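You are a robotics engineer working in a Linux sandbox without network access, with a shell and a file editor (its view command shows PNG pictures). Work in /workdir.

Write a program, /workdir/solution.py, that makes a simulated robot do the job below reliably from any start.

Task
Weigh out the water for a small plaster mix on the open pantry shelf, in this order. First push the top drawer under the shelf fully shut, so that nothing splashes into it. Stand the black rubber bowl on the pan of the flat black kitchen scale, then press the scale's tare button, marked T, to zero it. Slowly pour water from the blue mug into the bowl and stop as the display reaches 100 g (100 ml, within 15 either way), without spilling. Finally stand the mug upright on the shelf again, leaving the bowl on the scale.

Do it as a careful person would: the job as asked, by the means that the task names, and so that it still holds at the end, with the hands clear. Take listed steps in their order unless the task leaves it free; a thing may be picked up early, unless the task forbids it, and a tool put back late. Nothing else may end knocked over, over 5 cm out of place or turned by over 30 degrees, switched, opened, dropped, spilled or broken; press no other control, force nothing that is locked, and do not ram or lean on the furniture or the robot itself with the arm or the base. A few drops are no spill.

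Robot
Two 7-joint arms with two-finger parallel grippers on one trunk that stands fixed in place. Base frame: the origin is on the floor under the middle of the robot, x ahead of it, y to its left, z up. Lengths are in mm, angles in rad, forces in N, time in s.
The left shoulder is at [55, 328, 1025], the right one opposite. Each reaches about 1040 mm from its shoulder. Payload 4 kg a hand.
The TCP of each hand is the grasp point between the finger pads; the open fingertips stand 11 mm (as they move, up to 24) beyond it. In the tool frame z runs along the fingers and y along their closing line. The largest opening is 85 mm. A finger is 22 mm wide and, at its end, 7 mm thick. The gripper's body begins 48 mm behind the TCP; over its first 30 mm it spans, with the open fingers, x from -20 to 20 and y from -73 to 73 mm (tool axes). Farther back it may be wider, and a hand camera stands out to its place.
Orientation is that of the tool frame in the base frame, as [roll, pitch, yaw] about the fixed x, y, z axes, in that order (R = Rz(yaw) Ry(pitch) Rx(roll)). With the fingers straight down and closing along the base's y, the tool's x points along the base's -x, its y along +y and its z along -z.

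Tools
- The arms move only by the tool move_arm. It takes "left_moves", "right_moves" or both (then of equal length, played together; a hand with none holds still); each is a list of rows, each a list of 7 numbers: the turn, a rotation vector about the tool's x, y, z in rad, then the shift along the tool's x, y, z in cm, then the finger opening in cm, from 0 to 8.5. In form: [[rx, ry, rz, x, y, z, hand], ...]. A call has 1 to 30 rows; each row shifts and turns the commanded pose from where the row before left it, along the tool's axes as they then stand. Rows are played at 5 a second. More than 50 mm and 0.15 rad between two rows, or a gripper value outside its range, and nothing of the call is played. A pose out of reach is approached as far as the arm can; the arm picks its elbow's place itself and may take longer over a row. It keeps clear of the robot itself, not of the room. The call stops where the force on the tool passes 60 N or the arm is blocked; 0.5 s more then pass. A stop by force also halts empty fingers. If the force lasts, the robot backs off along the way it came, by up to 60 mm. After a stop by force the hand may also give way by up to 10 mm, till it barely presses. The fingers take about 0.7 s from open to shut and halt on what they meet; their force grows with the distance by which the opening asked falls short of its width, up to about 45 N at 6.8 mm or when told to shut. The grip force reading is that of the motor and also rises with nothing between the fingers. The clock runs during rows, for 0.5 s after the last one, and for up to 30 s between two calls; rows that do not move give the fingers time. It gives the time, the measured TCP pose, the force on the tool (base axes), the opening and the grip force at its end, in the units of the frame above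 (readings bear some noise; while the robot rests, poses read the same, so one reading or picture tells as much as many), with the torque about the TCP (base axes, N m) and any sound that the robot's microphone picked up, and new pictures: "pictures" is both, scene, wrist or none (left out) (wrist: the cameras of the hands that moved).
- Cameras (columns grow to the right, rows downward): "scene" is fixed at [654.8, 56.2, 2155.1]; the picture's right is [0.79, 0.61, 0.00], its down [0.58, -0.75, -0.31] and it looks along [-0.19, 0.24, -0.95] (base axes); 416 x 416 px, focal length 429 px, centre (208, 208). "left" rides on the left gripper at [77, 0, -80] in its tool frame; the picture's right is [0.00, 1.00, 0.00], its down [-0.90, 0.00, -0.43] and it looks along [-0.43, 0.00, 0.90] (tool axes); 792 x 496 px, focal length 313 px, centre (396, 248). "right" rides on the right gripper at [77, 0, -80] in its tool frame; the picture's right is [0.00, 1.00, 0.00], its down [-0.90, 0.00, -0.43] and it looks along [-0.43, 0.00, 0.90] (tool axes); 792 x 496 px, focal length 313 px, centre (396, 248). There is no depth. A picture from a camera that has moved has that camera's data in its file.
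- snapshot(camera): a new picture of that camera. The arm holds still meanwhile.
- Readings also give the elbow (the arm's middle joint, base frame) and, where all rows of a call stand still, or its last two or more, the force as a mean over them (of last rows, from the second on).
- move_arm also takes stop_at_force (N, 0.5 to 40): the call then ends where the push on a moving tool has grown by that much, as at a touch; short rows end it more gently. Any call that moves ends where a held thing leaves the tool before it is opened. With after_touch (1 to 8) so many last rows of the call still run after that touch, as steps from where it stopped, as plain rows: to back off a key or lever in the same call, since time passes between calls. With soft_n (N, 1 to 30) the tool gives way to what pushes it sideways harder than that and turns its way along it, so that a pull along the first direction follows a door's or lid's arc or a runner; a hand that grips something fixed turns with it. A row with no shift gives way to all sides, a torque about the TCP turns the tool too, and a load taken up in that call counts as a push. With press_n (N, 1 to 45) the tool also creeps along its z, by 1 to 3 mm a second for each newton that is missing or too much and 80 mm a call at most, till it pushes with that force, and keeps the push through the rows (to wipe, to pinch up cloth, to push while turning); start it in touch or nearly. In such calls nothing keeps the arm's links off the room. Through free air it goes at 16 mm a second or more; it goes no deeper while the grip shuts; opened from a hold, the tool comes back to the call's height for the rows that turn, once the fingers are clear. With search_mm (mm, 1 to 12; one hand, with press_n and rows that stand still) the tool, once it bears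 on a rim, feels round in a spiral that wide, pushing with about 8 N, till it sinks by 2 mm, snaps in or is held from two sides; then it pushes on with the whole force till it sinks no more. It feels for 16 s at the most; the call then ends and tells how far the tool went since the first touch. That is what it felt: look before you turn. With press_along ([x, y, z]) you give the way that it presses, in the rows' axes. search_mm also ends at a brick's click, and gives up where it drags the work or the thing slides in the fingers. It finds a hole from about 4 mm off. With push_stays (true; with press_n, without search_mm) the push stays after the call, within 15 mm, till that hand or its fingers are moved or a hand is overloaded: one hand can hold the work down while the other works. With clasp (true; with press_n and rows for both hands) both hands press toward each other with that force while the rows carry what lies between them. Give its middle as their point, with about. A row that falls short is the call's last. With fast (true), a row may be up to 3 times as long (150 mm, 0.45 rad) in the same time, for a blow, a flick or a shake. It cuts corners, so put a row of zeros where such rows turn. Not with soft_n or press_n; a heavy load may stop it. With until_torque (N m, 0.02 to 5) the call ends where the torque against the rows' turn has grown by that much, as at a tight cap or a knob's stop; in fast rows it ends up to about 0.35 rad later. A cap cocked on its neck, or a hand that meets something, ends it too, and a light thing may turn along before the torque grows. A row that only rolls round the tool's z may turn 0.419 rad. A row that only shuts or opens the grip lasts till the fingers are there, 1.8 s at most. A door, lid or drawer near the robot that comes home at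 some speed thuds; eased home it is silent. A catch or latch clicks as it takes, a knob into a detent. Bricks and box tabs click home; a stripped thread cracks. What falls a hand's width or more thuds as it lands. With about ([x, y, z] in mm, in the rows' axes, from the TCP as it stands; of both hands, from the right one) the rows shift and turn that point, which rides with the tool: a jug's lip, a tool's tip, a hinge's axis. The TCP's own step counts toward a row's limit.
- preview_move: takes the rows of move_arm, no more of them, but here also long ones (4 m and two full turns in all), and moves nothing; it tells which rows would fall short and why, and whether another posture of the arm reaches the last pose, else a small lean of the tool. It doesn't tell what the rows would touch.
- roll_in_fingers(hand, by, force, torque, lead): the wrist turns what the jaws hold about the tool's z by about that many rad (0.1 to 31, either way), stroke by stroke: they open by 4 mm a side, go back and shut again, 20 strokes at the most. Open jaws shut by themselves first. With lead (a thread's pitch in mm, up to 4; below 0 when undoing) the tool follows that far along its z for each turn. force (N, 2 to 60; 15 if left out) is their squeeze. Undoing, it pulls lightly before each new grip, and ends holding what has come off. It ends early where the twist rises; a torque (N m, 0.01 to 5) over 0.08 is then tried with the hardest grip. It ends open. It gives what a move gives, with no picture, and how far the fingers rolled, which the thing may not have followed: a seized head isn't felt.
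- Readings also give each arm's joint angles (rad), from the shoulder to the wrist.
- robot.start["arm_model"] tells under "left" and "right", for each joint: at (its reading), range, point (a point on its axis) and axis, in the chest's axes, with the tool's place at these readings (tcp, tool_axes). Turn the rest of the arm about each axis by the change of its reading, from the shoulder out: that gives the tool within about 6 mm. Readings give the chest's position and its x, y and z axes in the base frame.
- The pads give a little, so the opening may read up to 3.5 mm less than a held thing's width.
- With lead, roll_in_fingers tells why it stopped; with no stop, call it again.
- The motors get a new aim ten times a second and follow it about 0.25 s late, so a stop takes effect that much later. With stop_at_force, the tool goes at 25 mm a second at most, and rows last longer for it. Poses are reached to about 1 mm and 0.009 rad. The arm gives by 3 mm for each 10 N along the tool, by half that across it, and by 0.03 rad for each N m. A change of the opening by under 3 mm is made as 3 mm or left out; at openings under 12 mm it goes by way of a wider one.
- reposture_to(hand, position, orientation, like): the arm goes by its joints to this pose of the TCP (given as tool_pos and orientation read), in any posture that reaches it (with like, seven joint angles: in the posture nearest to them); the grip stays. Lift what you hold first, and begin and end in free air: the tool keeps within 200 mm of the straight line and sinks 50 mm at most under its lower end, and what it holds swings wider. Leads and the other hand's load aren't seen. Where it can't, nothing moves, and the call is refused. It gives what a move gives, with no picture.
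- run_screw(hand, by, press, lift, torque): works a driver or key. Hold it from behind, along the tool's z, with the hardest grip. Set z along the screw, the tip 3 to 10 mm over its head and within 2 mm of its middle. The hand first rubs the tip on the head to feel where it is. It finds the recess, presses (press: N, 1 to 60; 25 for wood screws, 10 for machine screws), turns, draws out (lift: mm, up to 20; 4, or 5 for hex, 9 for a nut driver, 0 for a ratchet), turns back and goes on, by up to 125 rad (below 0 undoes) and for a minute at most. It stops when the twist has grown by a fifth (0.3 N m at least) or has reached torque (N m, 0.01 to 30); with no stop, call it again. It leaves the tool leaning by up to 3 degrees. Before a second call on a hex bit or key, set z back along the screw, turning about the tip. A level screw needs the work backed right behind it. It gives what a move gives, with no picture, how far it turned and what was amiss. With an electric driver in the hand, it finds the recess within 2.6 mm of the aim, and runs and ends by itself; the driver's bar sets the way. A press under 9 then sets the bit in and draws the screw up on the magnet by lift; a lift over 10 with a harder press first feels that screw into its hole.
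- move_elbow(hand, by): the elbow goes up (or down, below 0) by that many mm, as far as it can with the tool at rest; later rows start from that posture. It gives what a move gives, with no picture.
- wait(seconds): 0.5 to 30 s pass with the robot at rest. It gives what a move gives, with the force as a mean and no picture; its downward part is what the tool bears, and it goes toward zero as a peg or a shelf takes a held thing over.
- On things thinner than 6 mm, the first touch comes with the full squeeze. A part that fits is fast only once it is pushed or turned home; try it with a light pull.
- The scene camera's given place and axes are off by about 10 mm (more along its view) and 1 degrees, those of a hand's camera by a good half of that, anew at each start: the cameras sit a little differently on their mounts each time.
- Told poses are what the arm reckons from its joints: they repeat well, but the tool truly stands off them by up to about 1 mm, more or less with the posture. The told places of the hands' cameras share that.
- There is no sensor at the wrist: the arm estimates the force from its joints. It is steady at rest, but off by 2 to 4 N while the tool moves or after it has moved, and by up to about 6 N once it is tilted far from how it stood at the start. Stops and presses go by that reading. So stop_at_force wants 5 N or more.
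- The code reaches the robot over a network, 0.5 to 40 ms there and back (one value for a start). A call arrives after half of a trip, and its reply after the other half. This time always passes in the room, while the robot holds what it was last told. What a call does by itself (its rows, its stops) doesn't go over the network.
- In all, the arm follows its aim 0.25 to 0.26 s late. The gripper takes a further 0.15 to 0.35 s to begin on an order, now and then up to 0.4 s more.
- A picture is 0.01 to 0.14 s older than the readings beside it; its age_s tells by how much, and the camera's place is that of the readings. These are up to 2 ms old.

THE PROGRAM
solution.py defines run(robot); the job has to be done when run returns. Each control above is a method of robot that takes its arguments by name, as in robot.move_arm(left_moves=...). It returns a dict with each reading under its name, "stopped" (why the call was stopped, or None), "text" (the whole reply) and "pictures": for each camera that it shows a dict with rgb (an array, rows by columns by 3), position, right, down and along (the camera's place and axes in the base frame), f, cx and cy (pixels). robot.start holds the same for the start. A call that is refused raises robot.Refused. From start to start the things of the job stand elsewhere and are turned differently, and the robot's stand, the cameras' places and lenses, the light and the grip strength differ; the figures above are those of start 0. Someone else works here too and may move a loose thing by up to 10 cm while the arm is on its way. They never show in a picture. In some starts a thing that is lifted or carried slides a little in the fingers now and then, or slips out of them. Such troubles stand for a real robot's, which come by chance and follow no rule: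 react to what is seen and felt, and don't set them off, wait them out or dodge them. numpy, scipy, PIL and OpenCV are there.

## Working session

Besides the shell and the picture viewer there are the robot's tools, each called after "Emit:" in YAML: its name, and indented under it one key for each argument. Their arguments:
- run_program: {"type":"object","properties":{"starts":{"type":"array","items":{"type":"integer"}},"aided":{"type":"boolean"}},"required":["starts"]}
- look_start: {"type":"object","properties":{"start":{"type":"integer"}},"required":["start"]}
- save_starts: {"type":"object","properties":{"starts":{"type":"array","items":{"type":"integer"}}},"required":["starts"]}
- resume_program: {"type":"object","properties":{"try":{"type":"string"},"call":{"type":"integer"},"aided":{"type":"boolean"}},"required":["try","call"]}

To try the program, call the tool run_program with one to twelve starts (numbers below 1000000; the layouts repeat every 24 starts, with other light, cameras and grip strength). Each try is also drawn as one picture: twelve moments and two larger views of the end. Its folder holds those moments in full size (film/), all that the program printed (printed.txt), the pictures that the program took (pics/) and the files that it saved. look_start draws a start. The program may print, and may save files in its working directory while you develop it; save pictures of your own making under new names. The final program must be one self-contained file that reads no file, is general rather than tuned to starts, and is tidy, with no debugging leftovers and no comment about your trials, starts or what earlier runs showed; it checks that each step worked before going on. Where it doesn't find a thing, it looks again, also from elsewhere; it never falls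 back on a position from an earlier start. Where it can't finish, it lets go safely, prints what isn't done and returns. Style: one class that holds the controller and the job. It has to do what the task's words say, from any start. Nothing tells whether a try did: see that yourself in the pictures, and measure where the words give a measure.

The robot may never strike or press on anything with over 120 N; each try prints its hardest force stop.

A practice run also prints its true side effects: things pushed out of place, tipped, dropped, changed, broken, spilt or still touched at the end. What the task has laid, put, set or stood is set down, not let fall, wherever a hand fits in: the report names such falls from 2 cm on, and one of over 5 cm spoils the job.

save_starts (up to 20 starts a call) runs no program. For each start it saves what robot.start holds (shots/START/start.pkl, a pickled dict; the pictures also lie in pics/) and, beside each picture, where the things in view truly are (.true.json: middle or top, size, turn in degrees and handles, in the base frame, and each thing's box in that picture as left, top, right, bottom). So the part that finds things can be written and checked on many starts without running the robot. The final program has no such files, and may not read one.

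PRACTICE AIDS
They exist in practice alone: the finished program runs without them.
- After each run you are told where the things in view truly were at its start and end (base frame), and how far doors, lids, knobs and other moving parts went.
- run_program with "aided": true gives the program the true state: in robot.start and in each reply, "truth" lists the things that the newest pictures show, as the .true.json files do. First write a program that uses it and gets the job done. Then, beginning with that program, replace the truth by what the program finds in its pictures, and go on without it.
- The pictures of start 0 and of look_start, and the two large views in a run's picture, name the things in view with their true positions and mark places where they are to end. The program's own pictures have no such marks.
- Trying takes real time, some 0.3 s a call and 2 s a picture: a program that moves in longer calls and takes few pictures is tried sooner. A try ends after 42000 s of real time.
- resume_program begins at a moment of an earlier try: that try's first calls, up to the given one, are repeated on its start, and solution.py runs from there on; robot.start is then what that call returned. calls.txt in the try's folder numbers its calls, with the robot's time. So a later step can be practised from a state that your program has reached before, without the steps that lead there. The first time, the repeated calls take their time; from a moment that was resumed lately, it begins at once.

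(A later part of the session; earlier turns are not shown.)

```bash
cd /workdir && ls -la . dev runs && cat dev/core.py
```

```text
.:
total 36
drwxr-xr-x  7 agent agent 4096 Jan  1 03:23 .
drwxr-xr-x 22 root  root  4096 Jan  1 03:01 ..
drwxr-xr-x  2 agent agent 4096 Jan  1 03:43 dev
drwxr-xr-x  2 agent agent 4096 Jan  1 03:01 pics
drwxr-xr-x  6 agent agent 4096 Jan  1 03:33 runs
drwxr-xr-x 42 agent agent 4096 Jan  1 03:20 shots
-rw-r--r--  1 agent agent 7802 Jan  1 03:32 solution.py
drwxr-xr-x  3 agent agent 4096 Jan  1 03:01 start0

dev:
total 11012
drwxr-xr-x 2 agent agent    4096 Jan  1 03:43 .
drwxr-xr-x 7 agent agent    4096 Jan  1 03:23 ..
-rw-r--r-- 1 agent agent   21907 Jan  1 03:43 core.py
-rw-r--r-- 1 agent agent    1006 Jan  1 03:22 e1.py
-rw-r--r-- 1 agent agent     542 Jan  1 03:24 e2.py
-rw-r--r-- 1 agent agent    1078 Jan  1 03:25 e3.py
-rw-r--r-- 1 agent agent    2550 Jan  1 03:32 e4.py
-rw-r--r-- 1 agent agent    1616 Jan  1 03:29 g1.py
-rw-r--r-- 1 agent agent    1931 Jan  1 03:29 g2.py
-rw-r--r-- 1 agent agent    2563 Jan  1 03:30 g3.py
-rw-r--r-- 1 agent agent     864 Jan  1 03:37 g4.py
-rw-r--r-- 1 agent agent     678 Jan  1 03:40 g5.py
-rw-r--r-- 1 agent agent    9388 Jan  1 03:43 job.py
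-rw-r--r-- 1 agent agent    1212 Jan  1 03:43 lay.py
-rw-r--r-- 1 agent agent 2212770 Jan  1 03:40 m.png
-rw-r--r-- 1 agent agent 3067721 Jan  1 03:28 m2.png
-rw-r--r-- 1 agent agent     293 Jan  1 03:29 m5.pkl
-rw-r--r-- 1 agent agent     774 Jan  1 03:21 mont.py
-rw-r--r-- 1 agent agent    1807 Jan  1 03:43 off1.py
-rw-r--r-- 1 agent agent     573 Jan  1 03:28 pm.py
-rw-r--r-- 1 agent agent 2946215 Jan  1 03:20 scenes0.png
-rw-r--r-- 1 agent agent 2924081 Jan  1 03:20 scenes12.png
-rw-r--r-- 1 agent agent    1546 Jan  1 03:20 summ.py
-rw-r--r-- 1 agent agent    1941 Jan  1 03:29 vis.py
-rw-r--r-- 1 agent agent    5252 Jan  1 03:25 xlib.py

runs:
total 24
drwxr-xr-x 6 agent agent 4096 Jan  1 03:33 .
drwxr-xr-x 7 agent agent 4096 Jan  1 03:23 ..
drwxr-xr-x 4 agent agent 4096 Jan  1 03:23 003_start2
drwxr-xr-x 4 agent agent 4096 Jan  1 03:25 004_start2
drwxr-xr-x 4 agent agent 4096 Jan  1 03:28 005_start2
drwxr-xr-x 4 agent agent 4096 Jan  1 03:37 006_start2
"""Weigh 100 g of water into the rubber bowl on the pantry shelf.

Lengths are in mm and angles in rad. Poses are 4 x 4 frames in the base frame. A thing's frame
lies in the middle of its foot; the mug's x points along its handle and the scale's y away from
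its display. The bay's frame lies in the middle of the shelf top, with y pointing into the pantry.
"""
import cv2
import numpy as np
from scipy.optimize import least_squares
from scipy.spatial.transform import Rotation

HANDS = ("left", "right")
DEG = np.pi / 180
X, Y, Z = np.eye(3)

SHELF_HEIGHT = 1034.0
SHELF_HALF = (509.0, 259.0)
SHELF_THICKNESS = 15.0
RAIL_TOP, RAIL_MIDDLE, RAIL_SHUT = -70.0, -80.0, -228.0
SCALE_SIZE = (170.0, 220.0, 18.0)
PAN = (0.0, 18.0, 18.0)
BUTTON = (55.0, -86.0, 21.0)
DISPLAY = (0.0, -86.0, 18.5)
DISPLAY_SIZE = (60.0, 24.0)
# The middle line of each vessel's wall: radius at the foot, radius at the rim, height, half thickness.
WALLS = {"bowl": (50.5, 57.5, 60.0, 2.0), "mug": (37.5, 37.5, 95.0, 1.5)}
HANDLE = np.array([(42, 0, 79), (52, 0, 81), (62, 0, 77), (69, 0, 68), (71, 0, 57), (68, 0, 45),
                   (61, 0, 35), (52, 0, 28), (42, 0, 24)], float)
HANDLE_RADIUS = 7.0
ABOVE_THINGS = 105.0
CAMERA = np.array([[0, -0.903, -0.43, 77], [1, 0, 0, 0], [0, -0.43, 0.903, -80], [0, 0, 0, 1]])
MARGINS = {"walls": 8, "shelf": 8, "drawer": 10, "scale": 8, "bowl": 10, "mug": 10, "handle": 10, "robot": 30}

WIDE, PINCH_OPEN = 85.0, 34.0
TARGET_GRAMS = 100


def frame(place=(0, 0, 0), turn=(0, 0, 0)):
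    """Frames from places and rotation vectors, over any leading axes."""
    place, turn = np.broadcast_arrays(np.asarray(place, float), np.asarray(turn, float))
    out = np.tile(np.eye(4), place.shape[:-1] + (1, 1))
    out[..., :3, :3] = Rotation.from_rotvec(turn.reshape(-1, 3).copy()).as_matrix().reshape(place.shape + (3,))
    out[..., :3, 3] = place
    return out


def along(axis, amount):
    return frame(place=np.multiply.outer(amount, axis))


def about(axis, angle):
    return frame(turn=np.multiply.outer(angle, axis))


def aim(heading, dip, roll=0.0):
    """The tool pointing toward a heading and dipping under the level, its camera on top."""
    return about(Z, heading) @ about(Y, np.pi / 2 + dip) @ about(Z, np.pi + roll)


def place_of(poses):
    return poses[..., :3, 3]


def heading_of(vectors):
    return np.arctan2(vectors[..., 1], vectors[..., 0])


def turn_of(poses):
    return Rotation.from_matrix(poses[..., :3, :3].reshape(-1, 3, 3)).as_rotvec().reshape(poses.shape[:-2] + (3,))


def carry(poses, points):
    """Points (m, 3) given in each of the frames, in the frames' parent."""
    return np.asarray(points, float) @ np.swapaxes(poses[..., :3, :3], -1, -2) + poses[..., None, :3, 3]


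def ring(radius, height, count):
    angle = np.arange(count) * 2 * np.pi / count
    return np.stack([radius * np.cos(angle), radius * np.sin(angle), np.full(count, float(height))], -1)


def choices(*options):
    """Every combination of the options, one flat array for each."""
    return [grid.ravel() for grid in np.meshgrid(*[np.asarray(o, float) for o in options], indexing="ij")]


def chain(*parts):
    """Ways (n, k, 4, 4) from single poses (n, 4, 4) and runs of poses (n, j, 4, 4)."""
    return np.concatenate([p[:, None] if p.ndim == 3 else p for p in parts], 1)


def fill(ways, step=30.0, turn=0.13):
    """The ways with enough poses put in that none is over a step or a turn from the last."""
    out = [ways[:, :1]]
    for start, end in zip(np.swapaxes(ways, 0, 1), np.swapaxes(ways, 0, 1)[1:]):
        shift, spin = place_of(end) - place_of(start), turn_of(np.linalg.inv(start) @ end)
        count = max(1, np.linalg.norm(shift, axis=1).max() / step, np.linalg.norm(spin, axis=1).max() / turn)
        share = np.linspace(0, 1, int(np.ceil(count)) + 1)[1:, None]
        out.append(frame(place=shift[:, None] * share) @ start[:, None] @ frame(turn=spin[:, None] * share))
    return np.concatenate(out, 1)


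def box_gap(points, low, high):
    """Signed distance from points to a box."""
    out = np.maximum(np.float32(low) - points, points - np.float32(high))
    return np.linalg.norm(np.maximum(out, 0), axis=-1) + np.minimum(out.max(-1), 0)


def ball_gap(points, balls):
    """Distance from points to the nearest of some balls (x, y, z, radius)."""
    gap = np.full(points.shape[:-1], np.inf, np.float32)
    x, y, z = np.ascontiguousarray(np.moveaxis(points, -1, 0))
    for bx, by, bz, radius in np.float32(balls):
        np.minimum(gap, np.sqrt((x - bx) ** 2 + (y - by) ** 2 + (z - bz) ** 2) - radius, out=gap)
    return gap


class WaterWeigher:
    """Shuts the drawer, stands the bowl on the scale, tares, pours and puts the mug back."""

    def __init__(self, robot):
        self.robot = robot
        self.state = robot.start
        self.random = np.random.default_rng(0)
        self.command = {hand: self.pose(hand) for hand in HANDS}
        self.opening = {hand: WIDE for hand in HANDS}
        self.things = {}
        self.rail = RAIL_SHUT - 110
        self.mount = {}

    # ---- The arms as the planner knows them ----

    def pose(self, hand):
        turn = Rotation.from_euler("xyz", self.state[hand + "_orientation"]).as_rotvec()
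        return frame(self.state[hand + "_tool_pos"], turn)

    def joints(self, hand):
        return np.array(self.state[hand + "_joint angles"])

    def limits(self, hand):
        return np.array(self.robot.start["arm_model"][hand]["range"]).T

    def forward(self, hand, joints):
        """Tool poses, and a point on each joint's axis with that axis, for joint angles (n, 7)."""
        model = self.robot.start["arm_model"][hand]
        link = np.tile(frame(self.robot.start["chest position"]), (len(joints), 1, 1))
        points, axes = [], []
        for angle, point, axis in zip((joints - model["at"]).T, np.array(model["point"]), np.array(model["axis"])):
            points.append(link[:, :3, :3] @ point + place_of(link))
            axes.append(link[:, :3, :3] @ axis)
            twist = np.zeros((4, 4))
            twist[:3, :3], twist[:3, 3] = np.cross(np.eye(3), axis), np.cross(point, axis)
            angle = angle[:, None, None]
            link = link @ (np.eye(4) + np.sin(angle) * twist + (1 - np.cos(angle)) * (twist @ twist))
        tool = frame(model["tcp"], Rotation.from_matrix(np.transpose(model["tool_axes"])).as_rotvec())
        return link @ tool, np.stack(points, 1), np.stack(axes, 1)

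    def solve(self, hand, joints, goals, rounds):
        """Least joint motion toward the goals, as the arm does it; also how far off it ends (mm)."""
        for left in range(rounds, -1, -1):
            tool, points, axes = self.forward(hand, joints)
            spin = np.cross(tool[:, :3, :3], goals[:, :3, :3], axis=1).sum(2) / 2
            error = np.hstack([(place_of(goals) - place_of(tool)) / 300, spin])
            if not left:
                return joints, np.abs((tool - goals)[:, :3] * [300, 300, 300, 1]).max((1, 2)), points
            jacobian = np.concatenate([np.cross(axes, place_of(tool)[:, None] - points) / 300, axes], 2)
            square = np.swapaxes(jacobian, 1, 2) @ jacobian + 5e-4 * np.eye(6)
            step = (jacobian @ np.linalg.solve(square, error[..., None]))[..., 0]
            step /= np.maximum(1, np.abs(step).max(1, keepdims=True) / 0.5)
            joints = np.clip(joints + step, *self.limits(hand))

    @staticmethod
    def fingertip(opening):
        """How far the fingertips stand beyond the TCP."""
        return 57 * np.sqrt(1 - (opening / 114 - 0.11) ** 2) - 33

    def hand_balls(self, opening):
        """The hand as balls (x, y, z, radius) in the tool frame."""
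        half, tip = opening / 2, self.fingertip(opening)
        corner, pivot = np.array([half + 24, tip - 52]), np.array([55 + 0.08 * opening, -66 - 0.26 * opening])
        finger = [(7, half + 4, tip - 4, 4), (4, half + 7, tip - 13, 7), (4, half + 7, tip - 23, 7),
                  (4, half + 7, tip - 33, 7), (9, half + 11, tip - 48, 10), (11, half / 2 + 10, tip / 2 - 62, 8),
                  (6, *corner, 9), (6, *(corner + pivot) / 2, 9), (6, *pivot, 9)]
        fingers = [(sx * x, sy * y, z, r) for x, y, z, r in finger for sx in (-1, 1) for sy in (-1, 1)]
        body = [(0, 0, -69, 20), (0, -22, -82, 21), (0, 22, -82, 21), (-40, 0, -102, 22), (82, 0, -100, 21),
                (52, 0, -115, 12), (65, -27, -157, 22), (65, 27, -157, 22), (0, 0, -128, 42), (0, 0, -170, 42),
                (0, 0, -215, 42), (0, 0, -255, 44), (0, 0, -305, 60)]
        return np.array(fingers + body, float)

    @staticmethod
    def vessel_balls(name):
        """A vessel's outside as small balls in its own frame."""
        foot, rim, height, half = WALLS[name]
        wall = np.vstack([ring(foot + (rim - foot) * s, half + (height - 2 * half) * s, 16) for s in (0, .4, .7, 1)])
        balls = np.column_stack([wall, np.full(len(wall), half)])
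        if name == "mug":
            balls = np.vstack([balls, np.column_stack([HANDLE, np.full(len(HANDLE), HANDLE_RADIUS)])])
        return balls

    @staticmethod
    def arm_balls(points):
        """Upper arm and forearm as ball centres and radii, from the points on the joints' axes."""
        shoulder, elbow, wrist = (points[..., k, None, :] for k in (1, 3, 5))
        upper = shoulder + (elbow - shoulder) * np.array([.4, .6, .8, 1])[:, None]
        lower = elbow + (wrist - elbow) * np.array([.25, .5, .75])[:, None]
        return np.concatenate([upper, lower], -2), np.array([50, 50, 55, 70, 55, 50, 55.0])

    def body_balls(self, hand, joints):
        """A whole arm with its hand, coarsely, at each of the joint angles (n, 7)."""
        tool, points, _ = self.forward(hand, joints)
        centres, radii = self.arm_balls(points)
        coarse = np.array([(0, -40, -15, 35), (0, 40, -15, 35), (0, -42, -68, 40), (0, 42, -68, 40),
                           (75, 0, -105, 32), (-10, 0, -120, 55), (35, 0, -160, 62), (0, 0, -235, 48),
                           (0, 0, -305, 62)], float)
        centres = np.concatenate([centres, carry(tool, coarse[:, :3])], 1)
        return np.column_stack([centres.reshape(-1, 3), np.tile(np.r_[radii, coarse[:, 3]], len(joints))])

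    # ---- Clearance ----

    def gap(self, name, points, hand):
        """Distance from points to one kind of obstacle, as it concerns this hand."""
        if name == "robot":
            other = self.other(hand)
            trunk = np.minimum(box_gap(points, (-100, -470, 0), (170, 470, 745)),
                               box_gap(points, (-90, -32, 0), (-26, 32, 2000)))
            arm = ball_gap(points, self.body_balls(other, self.joints(other)[None]))
            return np.minimum(np.minimum(trunk, arm), points[..., 0] + 300)
        owner = {"handle": "mug", "mug": "mug", "bowl": "bowl", "scale": "scale"}.get(name, "bay")
        if owner not in self.things:
            return np.full(points.shape[:-1], np.inf)
        pose = np.float32(self.things[owner])
        local = (points - place_of(pose)) @ pose[:3, :3]
        wide, deep = SHELF_HALF
        if name == "walls":
            out, inward = wide - np.abs(local[..., 0]), -deep - local[..., 1]
            sides = np.hypot(np.maximum(out, 0), np.maximum(inward, 0)) + np.minimum(np.maximum(out, inward), 0)
            return np.minimum(sides, deep - local[..., 1])
        if name in ("shelf", "things"):
            top = ABOVE_THINGS if name == "things" else 0
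            front = -deep - 35 * (name == "things")
            return box_gap(local, (-wide, front, -SHELF_THICKNESS), (wide, deep, top))
        if name == "drawer":
            return box_gap(local, (-wide, self.rail, -1100), (wide, deep, RAIL_TOP))
        if name == "scale":
            half = np.array(SCALE_SIZE) / 2
            return box_gap(local - np.float32(Z * half), -half, half)
        if name == "handle":
            return ball_gap(local, self.vessel_balls("mug")[-len(HANDLE):])
        foot, rim, height, half = WALLS[name]
        level = np.clip(local[..., 2], 0, height - half)
        aside = np.hypot(local[..., 0], local[..., 1]) - foot - (rim - foot) * level / height
        return np.hypot(aside, local[..., 2] - level) - half

    def crowding(self, hand, centres, radii, margins, ease=8.0):
        """For each row of ball centres a cost that grows near obstacles; infinite within a margin."""
        cost = np.zeros(len(centres))
        centres = np.float32(centres)
        for name, margin in margins.items():
            alive = np.flatnonzero(np.isfinite(cost))
            if margin is not None and len(alive):
                spare = (self.gap(name, centres[alive], hand) - radii).reshape(len(alive), -1).min(1) - margin
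                cost[alive] += np.where(spare < 0, np.inf, 2 * np.exp(-np.abs(spare) / ease))
        return cost

    def hand_cost(self, hand, ways, opening, **margins):
        balls = self.hand_balls(opening)
        return self.crowding(hand, carry(fill(ways), balls[:, :3]), balls[:, 3], {**MARGINS, **margins})

    def load_cost(self, hand, ways, name, **margins):
        """The cost of a vessel's own ways, which may start or end on the shelf."""
        balls = self.vessel_balls(name)
        own = {name: None, "shelf": None, "drawer": None, **({"handle": None} if name == "mug" else {})}
        return self.crowding(hand, carry(fill(ways), balls[:, :3]), balls[:, 3], {**MARGINS, **own, **margins})

    # ---- Planning ----

    @staticmethod
    def other(hand):
        return HANDS[hand == "left"]

    def bearing(self, hand, pose):
        """The heading from this hand's shoulder to a frame."""
        return heading_of(place_of(pose) - self.robot.start["arm_model"][hand]["point"][1])

    def overreach(self, hand, ways):
        """A cost for ways that take the wrist very far from the shoulder or very near it."""
        shoulder = np.add(self.robot.start["arm_model"][hand]["point"][1], self.robot.start["chest position"])
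        reach = np.linalg.norm(carry(ways, [(0, 0, -310)])[..., 0, :] - shoulder, axis=-1)
        spare = np.minimum(728 - reach, reach - 265).min(1)
        return np.where(spare < 0, np.inf, 2 * np.exp(-np.abs(spare) / 25))

    def postures(self, hand, ways, from_here=False, tries=8):
        """The arm's cost for each way, and its joint angles along it from the best posture.

        from_here leads the ways on from the present posture.
        """
        count, (low, high) = len(ways), self.limits(hand)
        if from_here:
            steps, tries = fill(chain(np.tile(self.command[hand], (count, 1, 1)), ways)), 1
            joints = np.tile(self.joints(hand), (count, 1))
        else:
            steps = np.repeat(fill(ways), tries, 0)
            joints = self.random.uniform((-1.5, .2, -2, .8, -1.8, -1.5, -2.2), (1, 1.2, 1, 2, 1.8, 1.5, 2.2),
                                         (count * tries, 7))
            joints[::tries] = self.joints(hand)
        joints = self.solve(hand, joints, steps[:, 0], 3 if from_here else 20)[0]
        track, misses, points = [], [], []
        for goals in np.swapaxes(steps, 0, 1):
            joints, miss, axis_points = self.solve(hand, joints, goals, 2)
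            track.append(joints), misses.append(miss), points.append(axis_points)
        track, points = np.stack(track, 1), np.stack(points, 1)
        spare = np.minimum(track - low, high - track).min(1)
        spare[:, 3] = np.minimum(spare[:, 3], track[:, :, 3].min(1) - 0.25)
        pace = np.abs(np.diff(track, axis=1, prepend=track[:, :1])).max((1, 2))
        cost = 3 * np.exp(-spare / 0.15).sum(1) + 12 * pace ** 2 + 0.08 * np.abs(track[:, 0] - self.joints(hand)).sum(1)
        cost += np.maximum(0, SHELF_HEIGHT + 120 - points[:, :, 3, 2].min(1)) / 100
        cost[(np.max(misses, 0) > 2) | (spare.min(1) < (0 if from_here else 0.06)) | (pace > 0.6)] = np.inf
        alive = np.isfinite(cost)
        if alive.any():
            room = {"walls": 10, "shelf": 10, "drawer": 10, "bowl": 15, "mug": 15, "robot": 15 if from_here else 30}
            cost[alive] += self.crowding(hand, *self.arm_balls(points[alive]), room, ease=25)
        best = cost.reshape(count, tries).argmin(1) + np.arange(count) * tries
        return cost[best], track[best]

    def plan(self, hand, ways, cost, from_here=False, keep=100):
        """The best of the ways: its whole cost, its index and the joint angles along it."""
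        cost = cost + self.overreach(hand, ways)
        order = np.argsort(cost)[:np.isfinite(cost).sum()]
        if not len(order):
            return np.inf, None, None
        if len(order) > keep:
            order = order[np.unique((np.linspace(0, 1, keep) ** 2.5 * (len(order) - keep)).astype(int) + np.arange(keep))]
        arm, tracks = self.postures(hand, ways[order], from_here)
        best = np.argmin(cost[order] + arm)
        return cost[order[best]] + arm[best], order[best], tracks[best]

    # ---- Moving ----

    def play(self, hand, steps, **options):
        """Moves through closely spaced poses. Returns why the move was stopped, if it was."""
        for first in range(0, len(steps), 30):
            part = steps[first:first + 30]
            moves = np.linalg.inv(np.concatenate([self.command[hand][None], part[:-1]])) @ part
            rows = np.column_stack([turn_of(moves), place_of(moves) / 10, np.full(len(part), self.opening[hand] / 10)])
            self.state = self.robot.move_arm(**{hand + "_moves": rows.tolist()}, **options)
            short = "out of reach" in self.state["text"]
            self.command[hand] = self.pose(hand) if self.state["stopped"] or short else part[-1]
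            if short:
                raise RuntimeError(f"the {hand} arm fell short of its way")
            if self.state["stopped"]:
                return self.state["stopped"]
        return None

    def feel(self, hand, goal, force, step=4.0):
        """Moves slowly toward the goal till the push has grown by this force. Tells whether it did."""
        steps = fill(np.array([[self.command[hand], goal]]), step, 0.02)[0, 1:]
        return bool(self.play(hand, steps, stop_at_force=force))

    def go(self, hand, *poses, step=30.0, turn=0.1):
        """Moves through the poses, easing off toward the last; any stop is an error."""
        steps = fill(np.array([[self.command[hand], *poses]]), step, turn)
        steps = np.concatenate([steps[0, 1:-1], fill(steps[:, -2:], step / 2, turn / 2)[0, 1:]])
        stopped = self.play(hand, steps)
        if stopped:
            raise RuntimeError(stopped)

    def grip(self, hand, opening):
        """Sets the fingers and returns the opening that they come to."""
        self.opening[hand] = opening
        self.play(hand, self.command[hand][None])
        return self.state[hand + "_grip_width"]

    def swing(self, hand, goal):
        """Goes by the joints to a posture, staying above everything that may stand on the shelf."""
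        start = self.joints(hand)
        balls = self.hand_balls(WIDE)
        margins = {"walls": 8, "things": 0, "drawer": 8, "robot": 20}
        for spread in (0.5, 1.0, 1.5):
            vias = (start + goal) / 2 + self.random.normal(size=(120, 7)) * np.linspace(0, spread, 120)[:, None]
            vias = np.clip(vias, *(self.limits(hand) * 0.95 + 0.02))
            tracks = np.concatenate([np.linspace(start, vias, 15, axis=1), np.linspace(vias, goal, 15, axis=1)], 1)
            tools, points, _ = self.forward(hand, tracks[:, 1:-1].reshape(-1, 7))
            centres, radii = self.arm_balls(points)
            centres = np.concatenate([centres, carry(tools, balls[:, :3])], 1).reshape(len(vias), -1, len(radii) + len(balls), 3)
            cost = self.crowding(hand, centres, np.r_[radii, balls[:, 3]], margins, ease=30)
            cost += 0.5 * np.linalg.norm(np.diff(tracks, axis=1), axis=2).sum(1)
            if np.isfinite(cost.min()):
                break
        else:
            raise RuntimeError(f"no free way for the {hand} arm")
        via = vias[cost.argmin()]
        legs = [(start, goal)] if cost.argmin() == 0 else [(start, via), (via, goal)]
        for first, last in legs:
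            for joints in np.linspace(first, last, int(np.abs(last - first).max() / 0.8) + 2)[1:]:
                tool = self.forward(hand, joints[None])[0][0]
                self.state = self.robot.reposture_to(
                    hand=hand, position=place_of(tool).tolist(), like=joints.tolist(),
                    orientation=Rotation.from_matrix(tool[:3, :3]).as_euler("xyz").tolist())
                self.command[hand] = self.pose(hand)
                if self.state["stopped"]:
                    raise RuntimeError(self.state["stopped"])

    def lifted(self, poses, spare=25.0):
        """The tool poses raised till the whole hand is above everything on the shelf."""
        balls = self.hand_balls(WIDE)
        lowest = (carry(poses, balls[:, :3])[..., 2] - balls[:, 3]).min(-1)
        return along(Z, np.maximum(0, SHELF_HEIGHT + ABOVE_THINGS + spare - lowest)) @ poses

    def park(self, hand):
        """Takes the hand back toward its own shoulder and out to its side."""
        side = 1 if hand == "left" else -1
        swivel, reach, height, dip = choices(np.arange(0, 100, 15) * DEG * side, (420, 500), (1250, 1330), (30 * DEG, 55 * DEG))
        shoulder = np.multiply(self.robot.start["arm_model"][hand]["point"][1], (1, 1, 0))
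        ways = chain(frame(shoulder) @ about(Z, swivel) @ along(X, reach) @ along(Z, height) @ aim(0, dip))
        cost = self.hand_cost(hand, ways, WIDE, walls=50, things=40) + np.abs(np.abs(swivel) - 35 * DEG)
        cost += 3 * np.exp(-self.gap("things", place_of(ways[:, 0]), hand) / 100)
        total, _, track = self.plan(hand, ways, cost, keep=30)
        if not np.isfinite(total):
            raise RuntimeError(f"no place to park the {hand} arm")
        self.swing(hand, track[0])
```

```bash
cd /workdir && cat dev/job.py && cat dev/off1.py && cat dev/lay.py
```

```text
    # ---- Ways for the steps of the job ----

    def drawer_ways(self, hand):
        """Pushes on the drawer's top rail with shut fingers: ready, at the rail, shut."""
        bay = self.things["bay"]
        across, slant, dip, roll = choices(np.arange(-240, 241, 60), np.arange(-45, 46, 15) * DEG,
                                           np.array([5, 15, 25]) * DEG, np.array([-90, 0, 90]) * DEG)
        tool = bay @ along(X, across) @ along(Z, RAIL_MIDDLE) @ aim(np.pi / 2 + slant, dip, roll)
        tool = tool @ along(Z, -self.fingertip(0) + 2)
        inward = bay[:3, 1]
        corners = carry(tool, [(x, y, self.fingertip(0) - 1) for x in (-10, 10) for y in (-6.5, 6.5)])
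        lead = corners[np.arange(len(tool)), np.argmax(corners @ inward, 1)] - place_of(bay)
        tool = along(Z, 0.7 * (RAIL_MIDDLE - lead[:, 2])) @ along(inward, -lead @ inward) @ tool
        ways = chain(*[along(inward, depth) @ tool for depth in (self.rail - 35, RAIL_SHUT + 5)])
        cost = self.hand_cost(hand, ways, 0, drawer=None) + np.abs(across) / 300 + np.abs(slant) + 0.3 * np.abs(roll)
        return ways, cost + self.hand_cost(hand, ways[:, :1], WIDE, things=2, drawer=10)

    def pinches(self, hand, name):
        """Grips on a vessel's rim, one finger inside, with their costs."""
        vessel = self.things[name]
        foot, rim, height, _ = WALLS[name]
        veer, dip, side = choices(np.arange(-60, 61, 15) * DEG, np.arange(30, 81, 10) * DEG, (-1, 1))
        lean = np.arctan((rim - foot) / height)
        grips = (frame(place_of(vessel)) @ about(Z, self.bearing(hand, vessel) + veer) @ along(Y, side * rim)
                 @ along(Z, height) @ about(X, -side * lean) @ along(Z, -10) @ aim(0, dip) @ along(Z, -8))
        ways = self.approach(grips, 45)
        cost = self.hand_cost(hand, ways, PINCH_OPEN, **{name: 1.5}, **({"handle": 4} if name == "mug" else {}))
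        return ways, cost + 0.3 * np.abs(veer) + np.maximum(0, 55 * DEG - dip) * 2

    def approach(self, grips, back):
        """Ways to the grips: from above the things, to just before the vessel, to the grip."""
        before = grips @ along(Z, -back)
        return chain(self.lifted(before @ along(Z, -45)), before, grips)

    def move_ways(self, hand, name, pinches, cost, spots, turns, lift):
        """Ways that pinch a vessel, carry it to one of the spots, turned, and leave it there."""
        vessel = self.things[name]
        good = np.argsort(cost + self.overreach(hand, pinches))[:min(np.isfinite(cost).sum(), 24)]
        pick, spot, turn = choices(good, range(len(spots)), turns)
        pick, spot = pick.astype(int), spot.astype(int)
        start = np.tile(vessel, (len(pick), 1, 1))
        end = frame(spots[spot] - place_of(vessel)) @ start @ about(Z, turn)
        level = np.maximum(vessel[2, 3], end[:, 2, 3]) + lift
        load = chain(start, along(Z, level - vessel[2, 3]) @ start, along(Z, level - end[:, 2, 3]) @ end, end)
        tools = load @ (np.linalg.inv(vessel) @ pinches[pick, -1])[:, None]
        leave = self.approach(tools[:, -1], 45)[:, ::-1]
        free = {name: None, **({"handle": None} if name == "mug" else {})}
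        cost = cost[pick] + self.overreach(hand, chain(tools, leave))
        alive = np.isfinite(cost)
        if alive.any():
            cost[alive] += self.hand_cost(hand, chain(tools, leave)[alive], 20, **free) / 2
            cost[alive] += self.load_cost(hand, load[alive, 1:3], name, walls=0, scale=3) / 2
        return chain(pinches[pick], tools[:, 1:], leave[:, 1:]), cost, end

    def bowl_ways(self, hand):
        pan = carry(self.things["scale"], [PAN])
        swing = self.bearing(hand, frame(pan[0])) - self.bearing(hand, self.things["bowl"])
        turns = swing + np.arange(-45, 46, 15) * DEG
        return self.move_ways(hand, "bowl", *self.pinches(hand, "bowl"), pan, turns, 15)[:2]

    def tare_ways(self, hand):
        """Presses on the button with the lowest edge of the shut fingers: above, near, down."""
        button = frame(carry(self.things["scale"], [BUTTON])[0])
        veer, dip = choices(np.arange(-45, 46, 15) * DEG, np.arange(25, 81, 10) * DEG)
        press = button @ aim(self.bearing(hand, button) + veer, dip) @ frame((9, 0, 1 - self.fingertip(0)))
        ways = chain(self.lifted(press @ along(Z, -40)), along(Z, 15) @ press, along(Z, -4) @ press)
        cost = self.hand_cost(hand, ways, 0, scale=None) + 0.3 * np.abs(veer) + np.abs(dip - 60 * DEG)
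        return ways, cost

    def clasps(self, hand):
        """Grips round the mug's body, with their costs."""
        mug = self.things["mug"]
        veer, dip, height = choices(np.arange(-78, 79, 6) * DEG, np.arange(10, 61, 10) * DEG, (50, 60, 70))
        grips = frame(place_of(mug)) @ along(Z, height) @ aim(self.bearing(hand, mug) + veer, dip)
        ways = self.approach(grips, 65)
        cost = self.hand_cost(hand, ways, WIDE, mug=1.5, handle=4, walls=6) + self.overreach(hand, ways)
        return ways, cost + 0.3 * np.abs(veer) + (height - 50) / 40

    def pour_poses(self, hold, lip, heading, tilts):
        """The mug's poses over the bowl at each tilt, as low as it and the hand can go.

        hold is the tool in the mug's frame and lip the angle on its rim that pours; the tool
        keeps its heading throughout. Also returns the lip's heights over the bowl's rim.
        """
        _, radius, height, _ = WALLS["mug"]
        tilted = about(Y, tilts) @ (frame((-radius, 0, -height)) @ about(Z, -lip))[:, None]
        facing = heading[:, None] - heading_of((tilted @ hold[:, None])[..., :3, 2])
        poses = about(Z, facing) @ along(X, -28) @ tilted
        hand, mug = self.hand_balls(2 * radius)[:-3], self.vessel_balls("mug")
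        centres = np.concatenate([carry(poses @ hold[:, None], hand[:, :3]), carry(poses, mug[:, :3])], 2)
        radii = np.r_[hand[:, 3], mug[:, 3]]
        _, rim, depth, _ = WALLS["bowl"]
        outside = np.hypot(centres[..., 0], centres[..., 1]) - radii - rim - 14
        floor = 12 - np.clip(2 * outside, 0, depth - 5)
        rise = (floor + radii - centres[..., 2]).max(2)
        return frame(place_of(self.things["bowl"])) @ along(Z, depth + rise) @ poses, rise

    def pour_ways(self, hand, most=14):
        """Ways that clasp the mug, bring it over the bowl and tilt it, with their costs and settings."""
        mug = self.things["mug"]
        clasps, cost = self.clasps(hand)
        good = np.argsort(cost)[:np.isfinite(cost).sum()]
        if not len(good):
            return clasps, cost, None
        good = good[np.unique((np.linspace(0, 1, most) ** 2 * (len(good) - 1) * 0.8).astype(int))]
        pick, aside, veer = choices(good, np.array([-85, -70, -55, -40, 40, 55, 70, 85]) * DEG, np.arange(-45, 46, 15) * DEG)
        hold = np.linalg.inv(mug) @ clasps[pick.astype(int), -1]
        lip = heading_of(hold[:, :3, 2]) + aside
        ok = np.cos(lip) < np.cos(50 * DEG)
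        pick, aside, veer, hold, lip = pick[ok].astype(int), aside[ok], veer[ok], hold[ok], lip[ok]
        heading = self.bearing(hand, self.things["bowl"]) + veer
        tilts = np.array([0, 20, 40, 55, 70, 82]) * DEG
        poses, rise = self.pour_poses(hold, lip, heading, tilts)
        start = np.tile(mug, (len(pick), 1, 1))
        load = chain(start, along(Z, poses[:, 0, 2, 3] - mug[2, 3]) @ start, poses)
        tools = load @ hold[:, None]
        cost = cost[pick] + self.overreach(hand, tools) + rise[:, 3:].mean(1) / 15 + 0.3 * np.abs(veer)
        cost += np.maximum(0, np.abs(aside) + np.arcsin(-hold[:, 2, 2]) - 100 * DEG) * 5
        alive = np.isfinite(cost)
        if alive.any():
            cost[alive] += self.hand_cost(hand, tools[alive, 1:], 78, mug=None, handle=None, bowl=6, walls=4) / 2
            cost[alive] += self.load_cost(hand, load[alive, 1:], "mug", bowl=4, walls=0) / 2
        return chain(clasps[pick], tools[:, 1:]), cost, (hold, lip, heading)

    def watch_ways(self, hand, busy):
        """Poses whose camera sees the display past the balls that the other arm will sweep."""
        display = self.things["scale"] @ frame(DISPLAY)
        veer, dip, distance, above = choices(np.arange(-90, 91, 15) * DEG, np.arange(30, 71, 10) * DEG,
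                                             (170, 220, 280, 350, 430), (5 * DEG, 22 * DEG))
        heading = self.bearing(hand, display) + veer
        eyes = frame(place_of(display)) @ aim(heading, dip) @ along(Z, -distance)
        tools = eyes @ about(Y, 25.5 * DEG - above) @ frame(-place_of(CAMERA))
        ways = chain(self.lifted(tools), tools)
        cost = self.hand_cost(hand, ways, WIDE, robot=None) + self.overreach(hand, ways)
        cost += distance / np.sqrt(np.sin(dip)) / 100
        alive = np.flatnonzero(np.isfinite(cost))
        balls = self.hand_balls(WIDE)
        spare = (ball_gap(np.float32(carry(ways[alive], balls[:, :3])), busy) - balls[:, 3]).min((1, 2)) - 35
        corners = carry(display, [(x, y, 0) for x in (-30, 0, 30) for y in (-12, 12)])
        sight = corners[:, None] + (place_of(eyes)[alive, None, None] - corners[:, None]) * np.linspace(0.05, 1, 20)[:, None]
        seen = np.minimum(ball_gap(np.float32(sight), busy), self.gap("bowl", sight, hand)).min((1, 2))
        cost[alive] += np.where((spare < 0) | (seen < 0), np.inf, 2 * np.exp(-np.abs(spare) / 25) + 2 * np.exp(-np.abs(seen) / 10))
        return ways, cost
import sys,time; sys.path.insert(0,'dev')
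import lay,pickle
exec(open('dev/core.py').read()+open('dev/job.py').read())
np.set_printoptions(precision=2, suppress=True, linewidth=200)
class Fake:
    def __init__(s,i): s.start=pickle.load(open(f'shots/{i}/start.pkl','rb')); s.n=0
    def reposture_to(s,hand,position,orientation,like):
        st=dict(s.w.state); st[hand+'_tool_pos']=position; st[hand+'_orientation']=orientation; st[hand+'_joint angles']=like; s.n+=1; return st
def desc(w,h,T): 
    z=T[:3,2]; return f"veer {np.degrees((heading_of(z)-w.bearing(h,T)+np.pi)%(2*np.pi)-np.pi):.0f} dip {np.degrees(np.arcsin(-z[2])):.0f} z {T[2,3]-1034:.0f}"
for i in map(int,sys.argv[1:]):
    r=Fake(i); w=WaterWeigher(r); r.w=w; w.things=lay.things(lay.truth(i),frame); t0=time.time()
    print('=====',i,{k:(np.linalg.inv(w.things['bay'])@v)[:2,3].round() for k,v in w.things.items()})
    for h in HANDS:
        q=w.solve(h,w.joints(h)[None],(along(Z,70)@w.pose(h))[None],10)[0][0]; w.state=dict(w.state); w.state[h+'_joint angles']=q
    for h in HANDS: w.park(h)
    print('park',r.n,[place_of(w.pose(h)) for h in HANDS],round(time.time()-t0,1))
    def both(name,f,k=-1):
        for h in HANDS:
            t0=time.time(); out=f(h); c,j,tr=w.plan(h,out[0],out[1]); 
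            if np.isfinite(c): print(' ',name,h,'cost %.1f (hand %.1f) n=%d'%(c,out[1][j],np.isfinite(out[1]).sum()),desc(w,h,out[0][j,k]),tr[0],round(time.time()-t0,1), ('lip %.0f aside %.0f'%(np.degrees(out[2][1][j]),np.degrees(out[2][1][j]-heading_of(out[2][0][j,:3,2])))+' '+desc(w,h,out[0][j,-2])) if name=='pour' else '')
    both('drawer',w.drawer_ways); w.rail=RAIL_SHUT
    both('bowl',w.bowl_ways,2)
    w.things['bowl']=frame(carry(w.things['scale'],[PAN])[0])
    both('tare',w.tare_ways)
    both('pour',w.pour_ways,2)
import pickle, json, numpy as np
def truth(i):
    t={}
    for j in (i%24,i%24+24):
        for c in ['scene','left','right']:
            try: t.update({x['name']:x for x in json.load(open(f'/workdir/shots/{j}/pics/000_{c}.true.json'))['things']})
            except FileNotFoundError: pass
    return t
def things(t,frame):
    out={}
    if 'top pantry drawer' in t:
        d=t['top pantry drawer']; a=-np.array(d['axis']); a/=np.linalg.norm(a); yaw=np.arctan2(a[1],a[0])-np.pi/2
        U=np.array([np.cos(yaw),np.sin(yaw),0]); c=np.array(d['handles'][0])+a*(222+d['now'])-U*12.3; c[2]=1034
        out['bay']=frame(c,(0,0,yaw))
    if 'rubber bowl' in t:
        b=t['rubber bowl']; out['bowl']=frame([*b['centre'][:2],b['foot_top_z'][0]])
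    if 'mug' in t:
        m=t['mug']; a=np.radians(m['yaw']); out['mug']=frame([m['centre'][0]-19*np.cos(a),m['centre'][1]-19*np.sin(a),m['foot_top_z'][0]],(0,0,a))
    if 'kitchen scale' in t:
        s=t['kitchen scale']; out['scale']=frame([*s['centre'][:2],1034],(0,0,np.radians(s['yaw'])))
    elif 'kitchen scale pan' in t:
        s=t['kitchen scale pan']; out['scale']=frame([*s['top'][:2],1034],(0,0,np.radians(s['yaw'])))@frame((0,-18,0))
    return out
```

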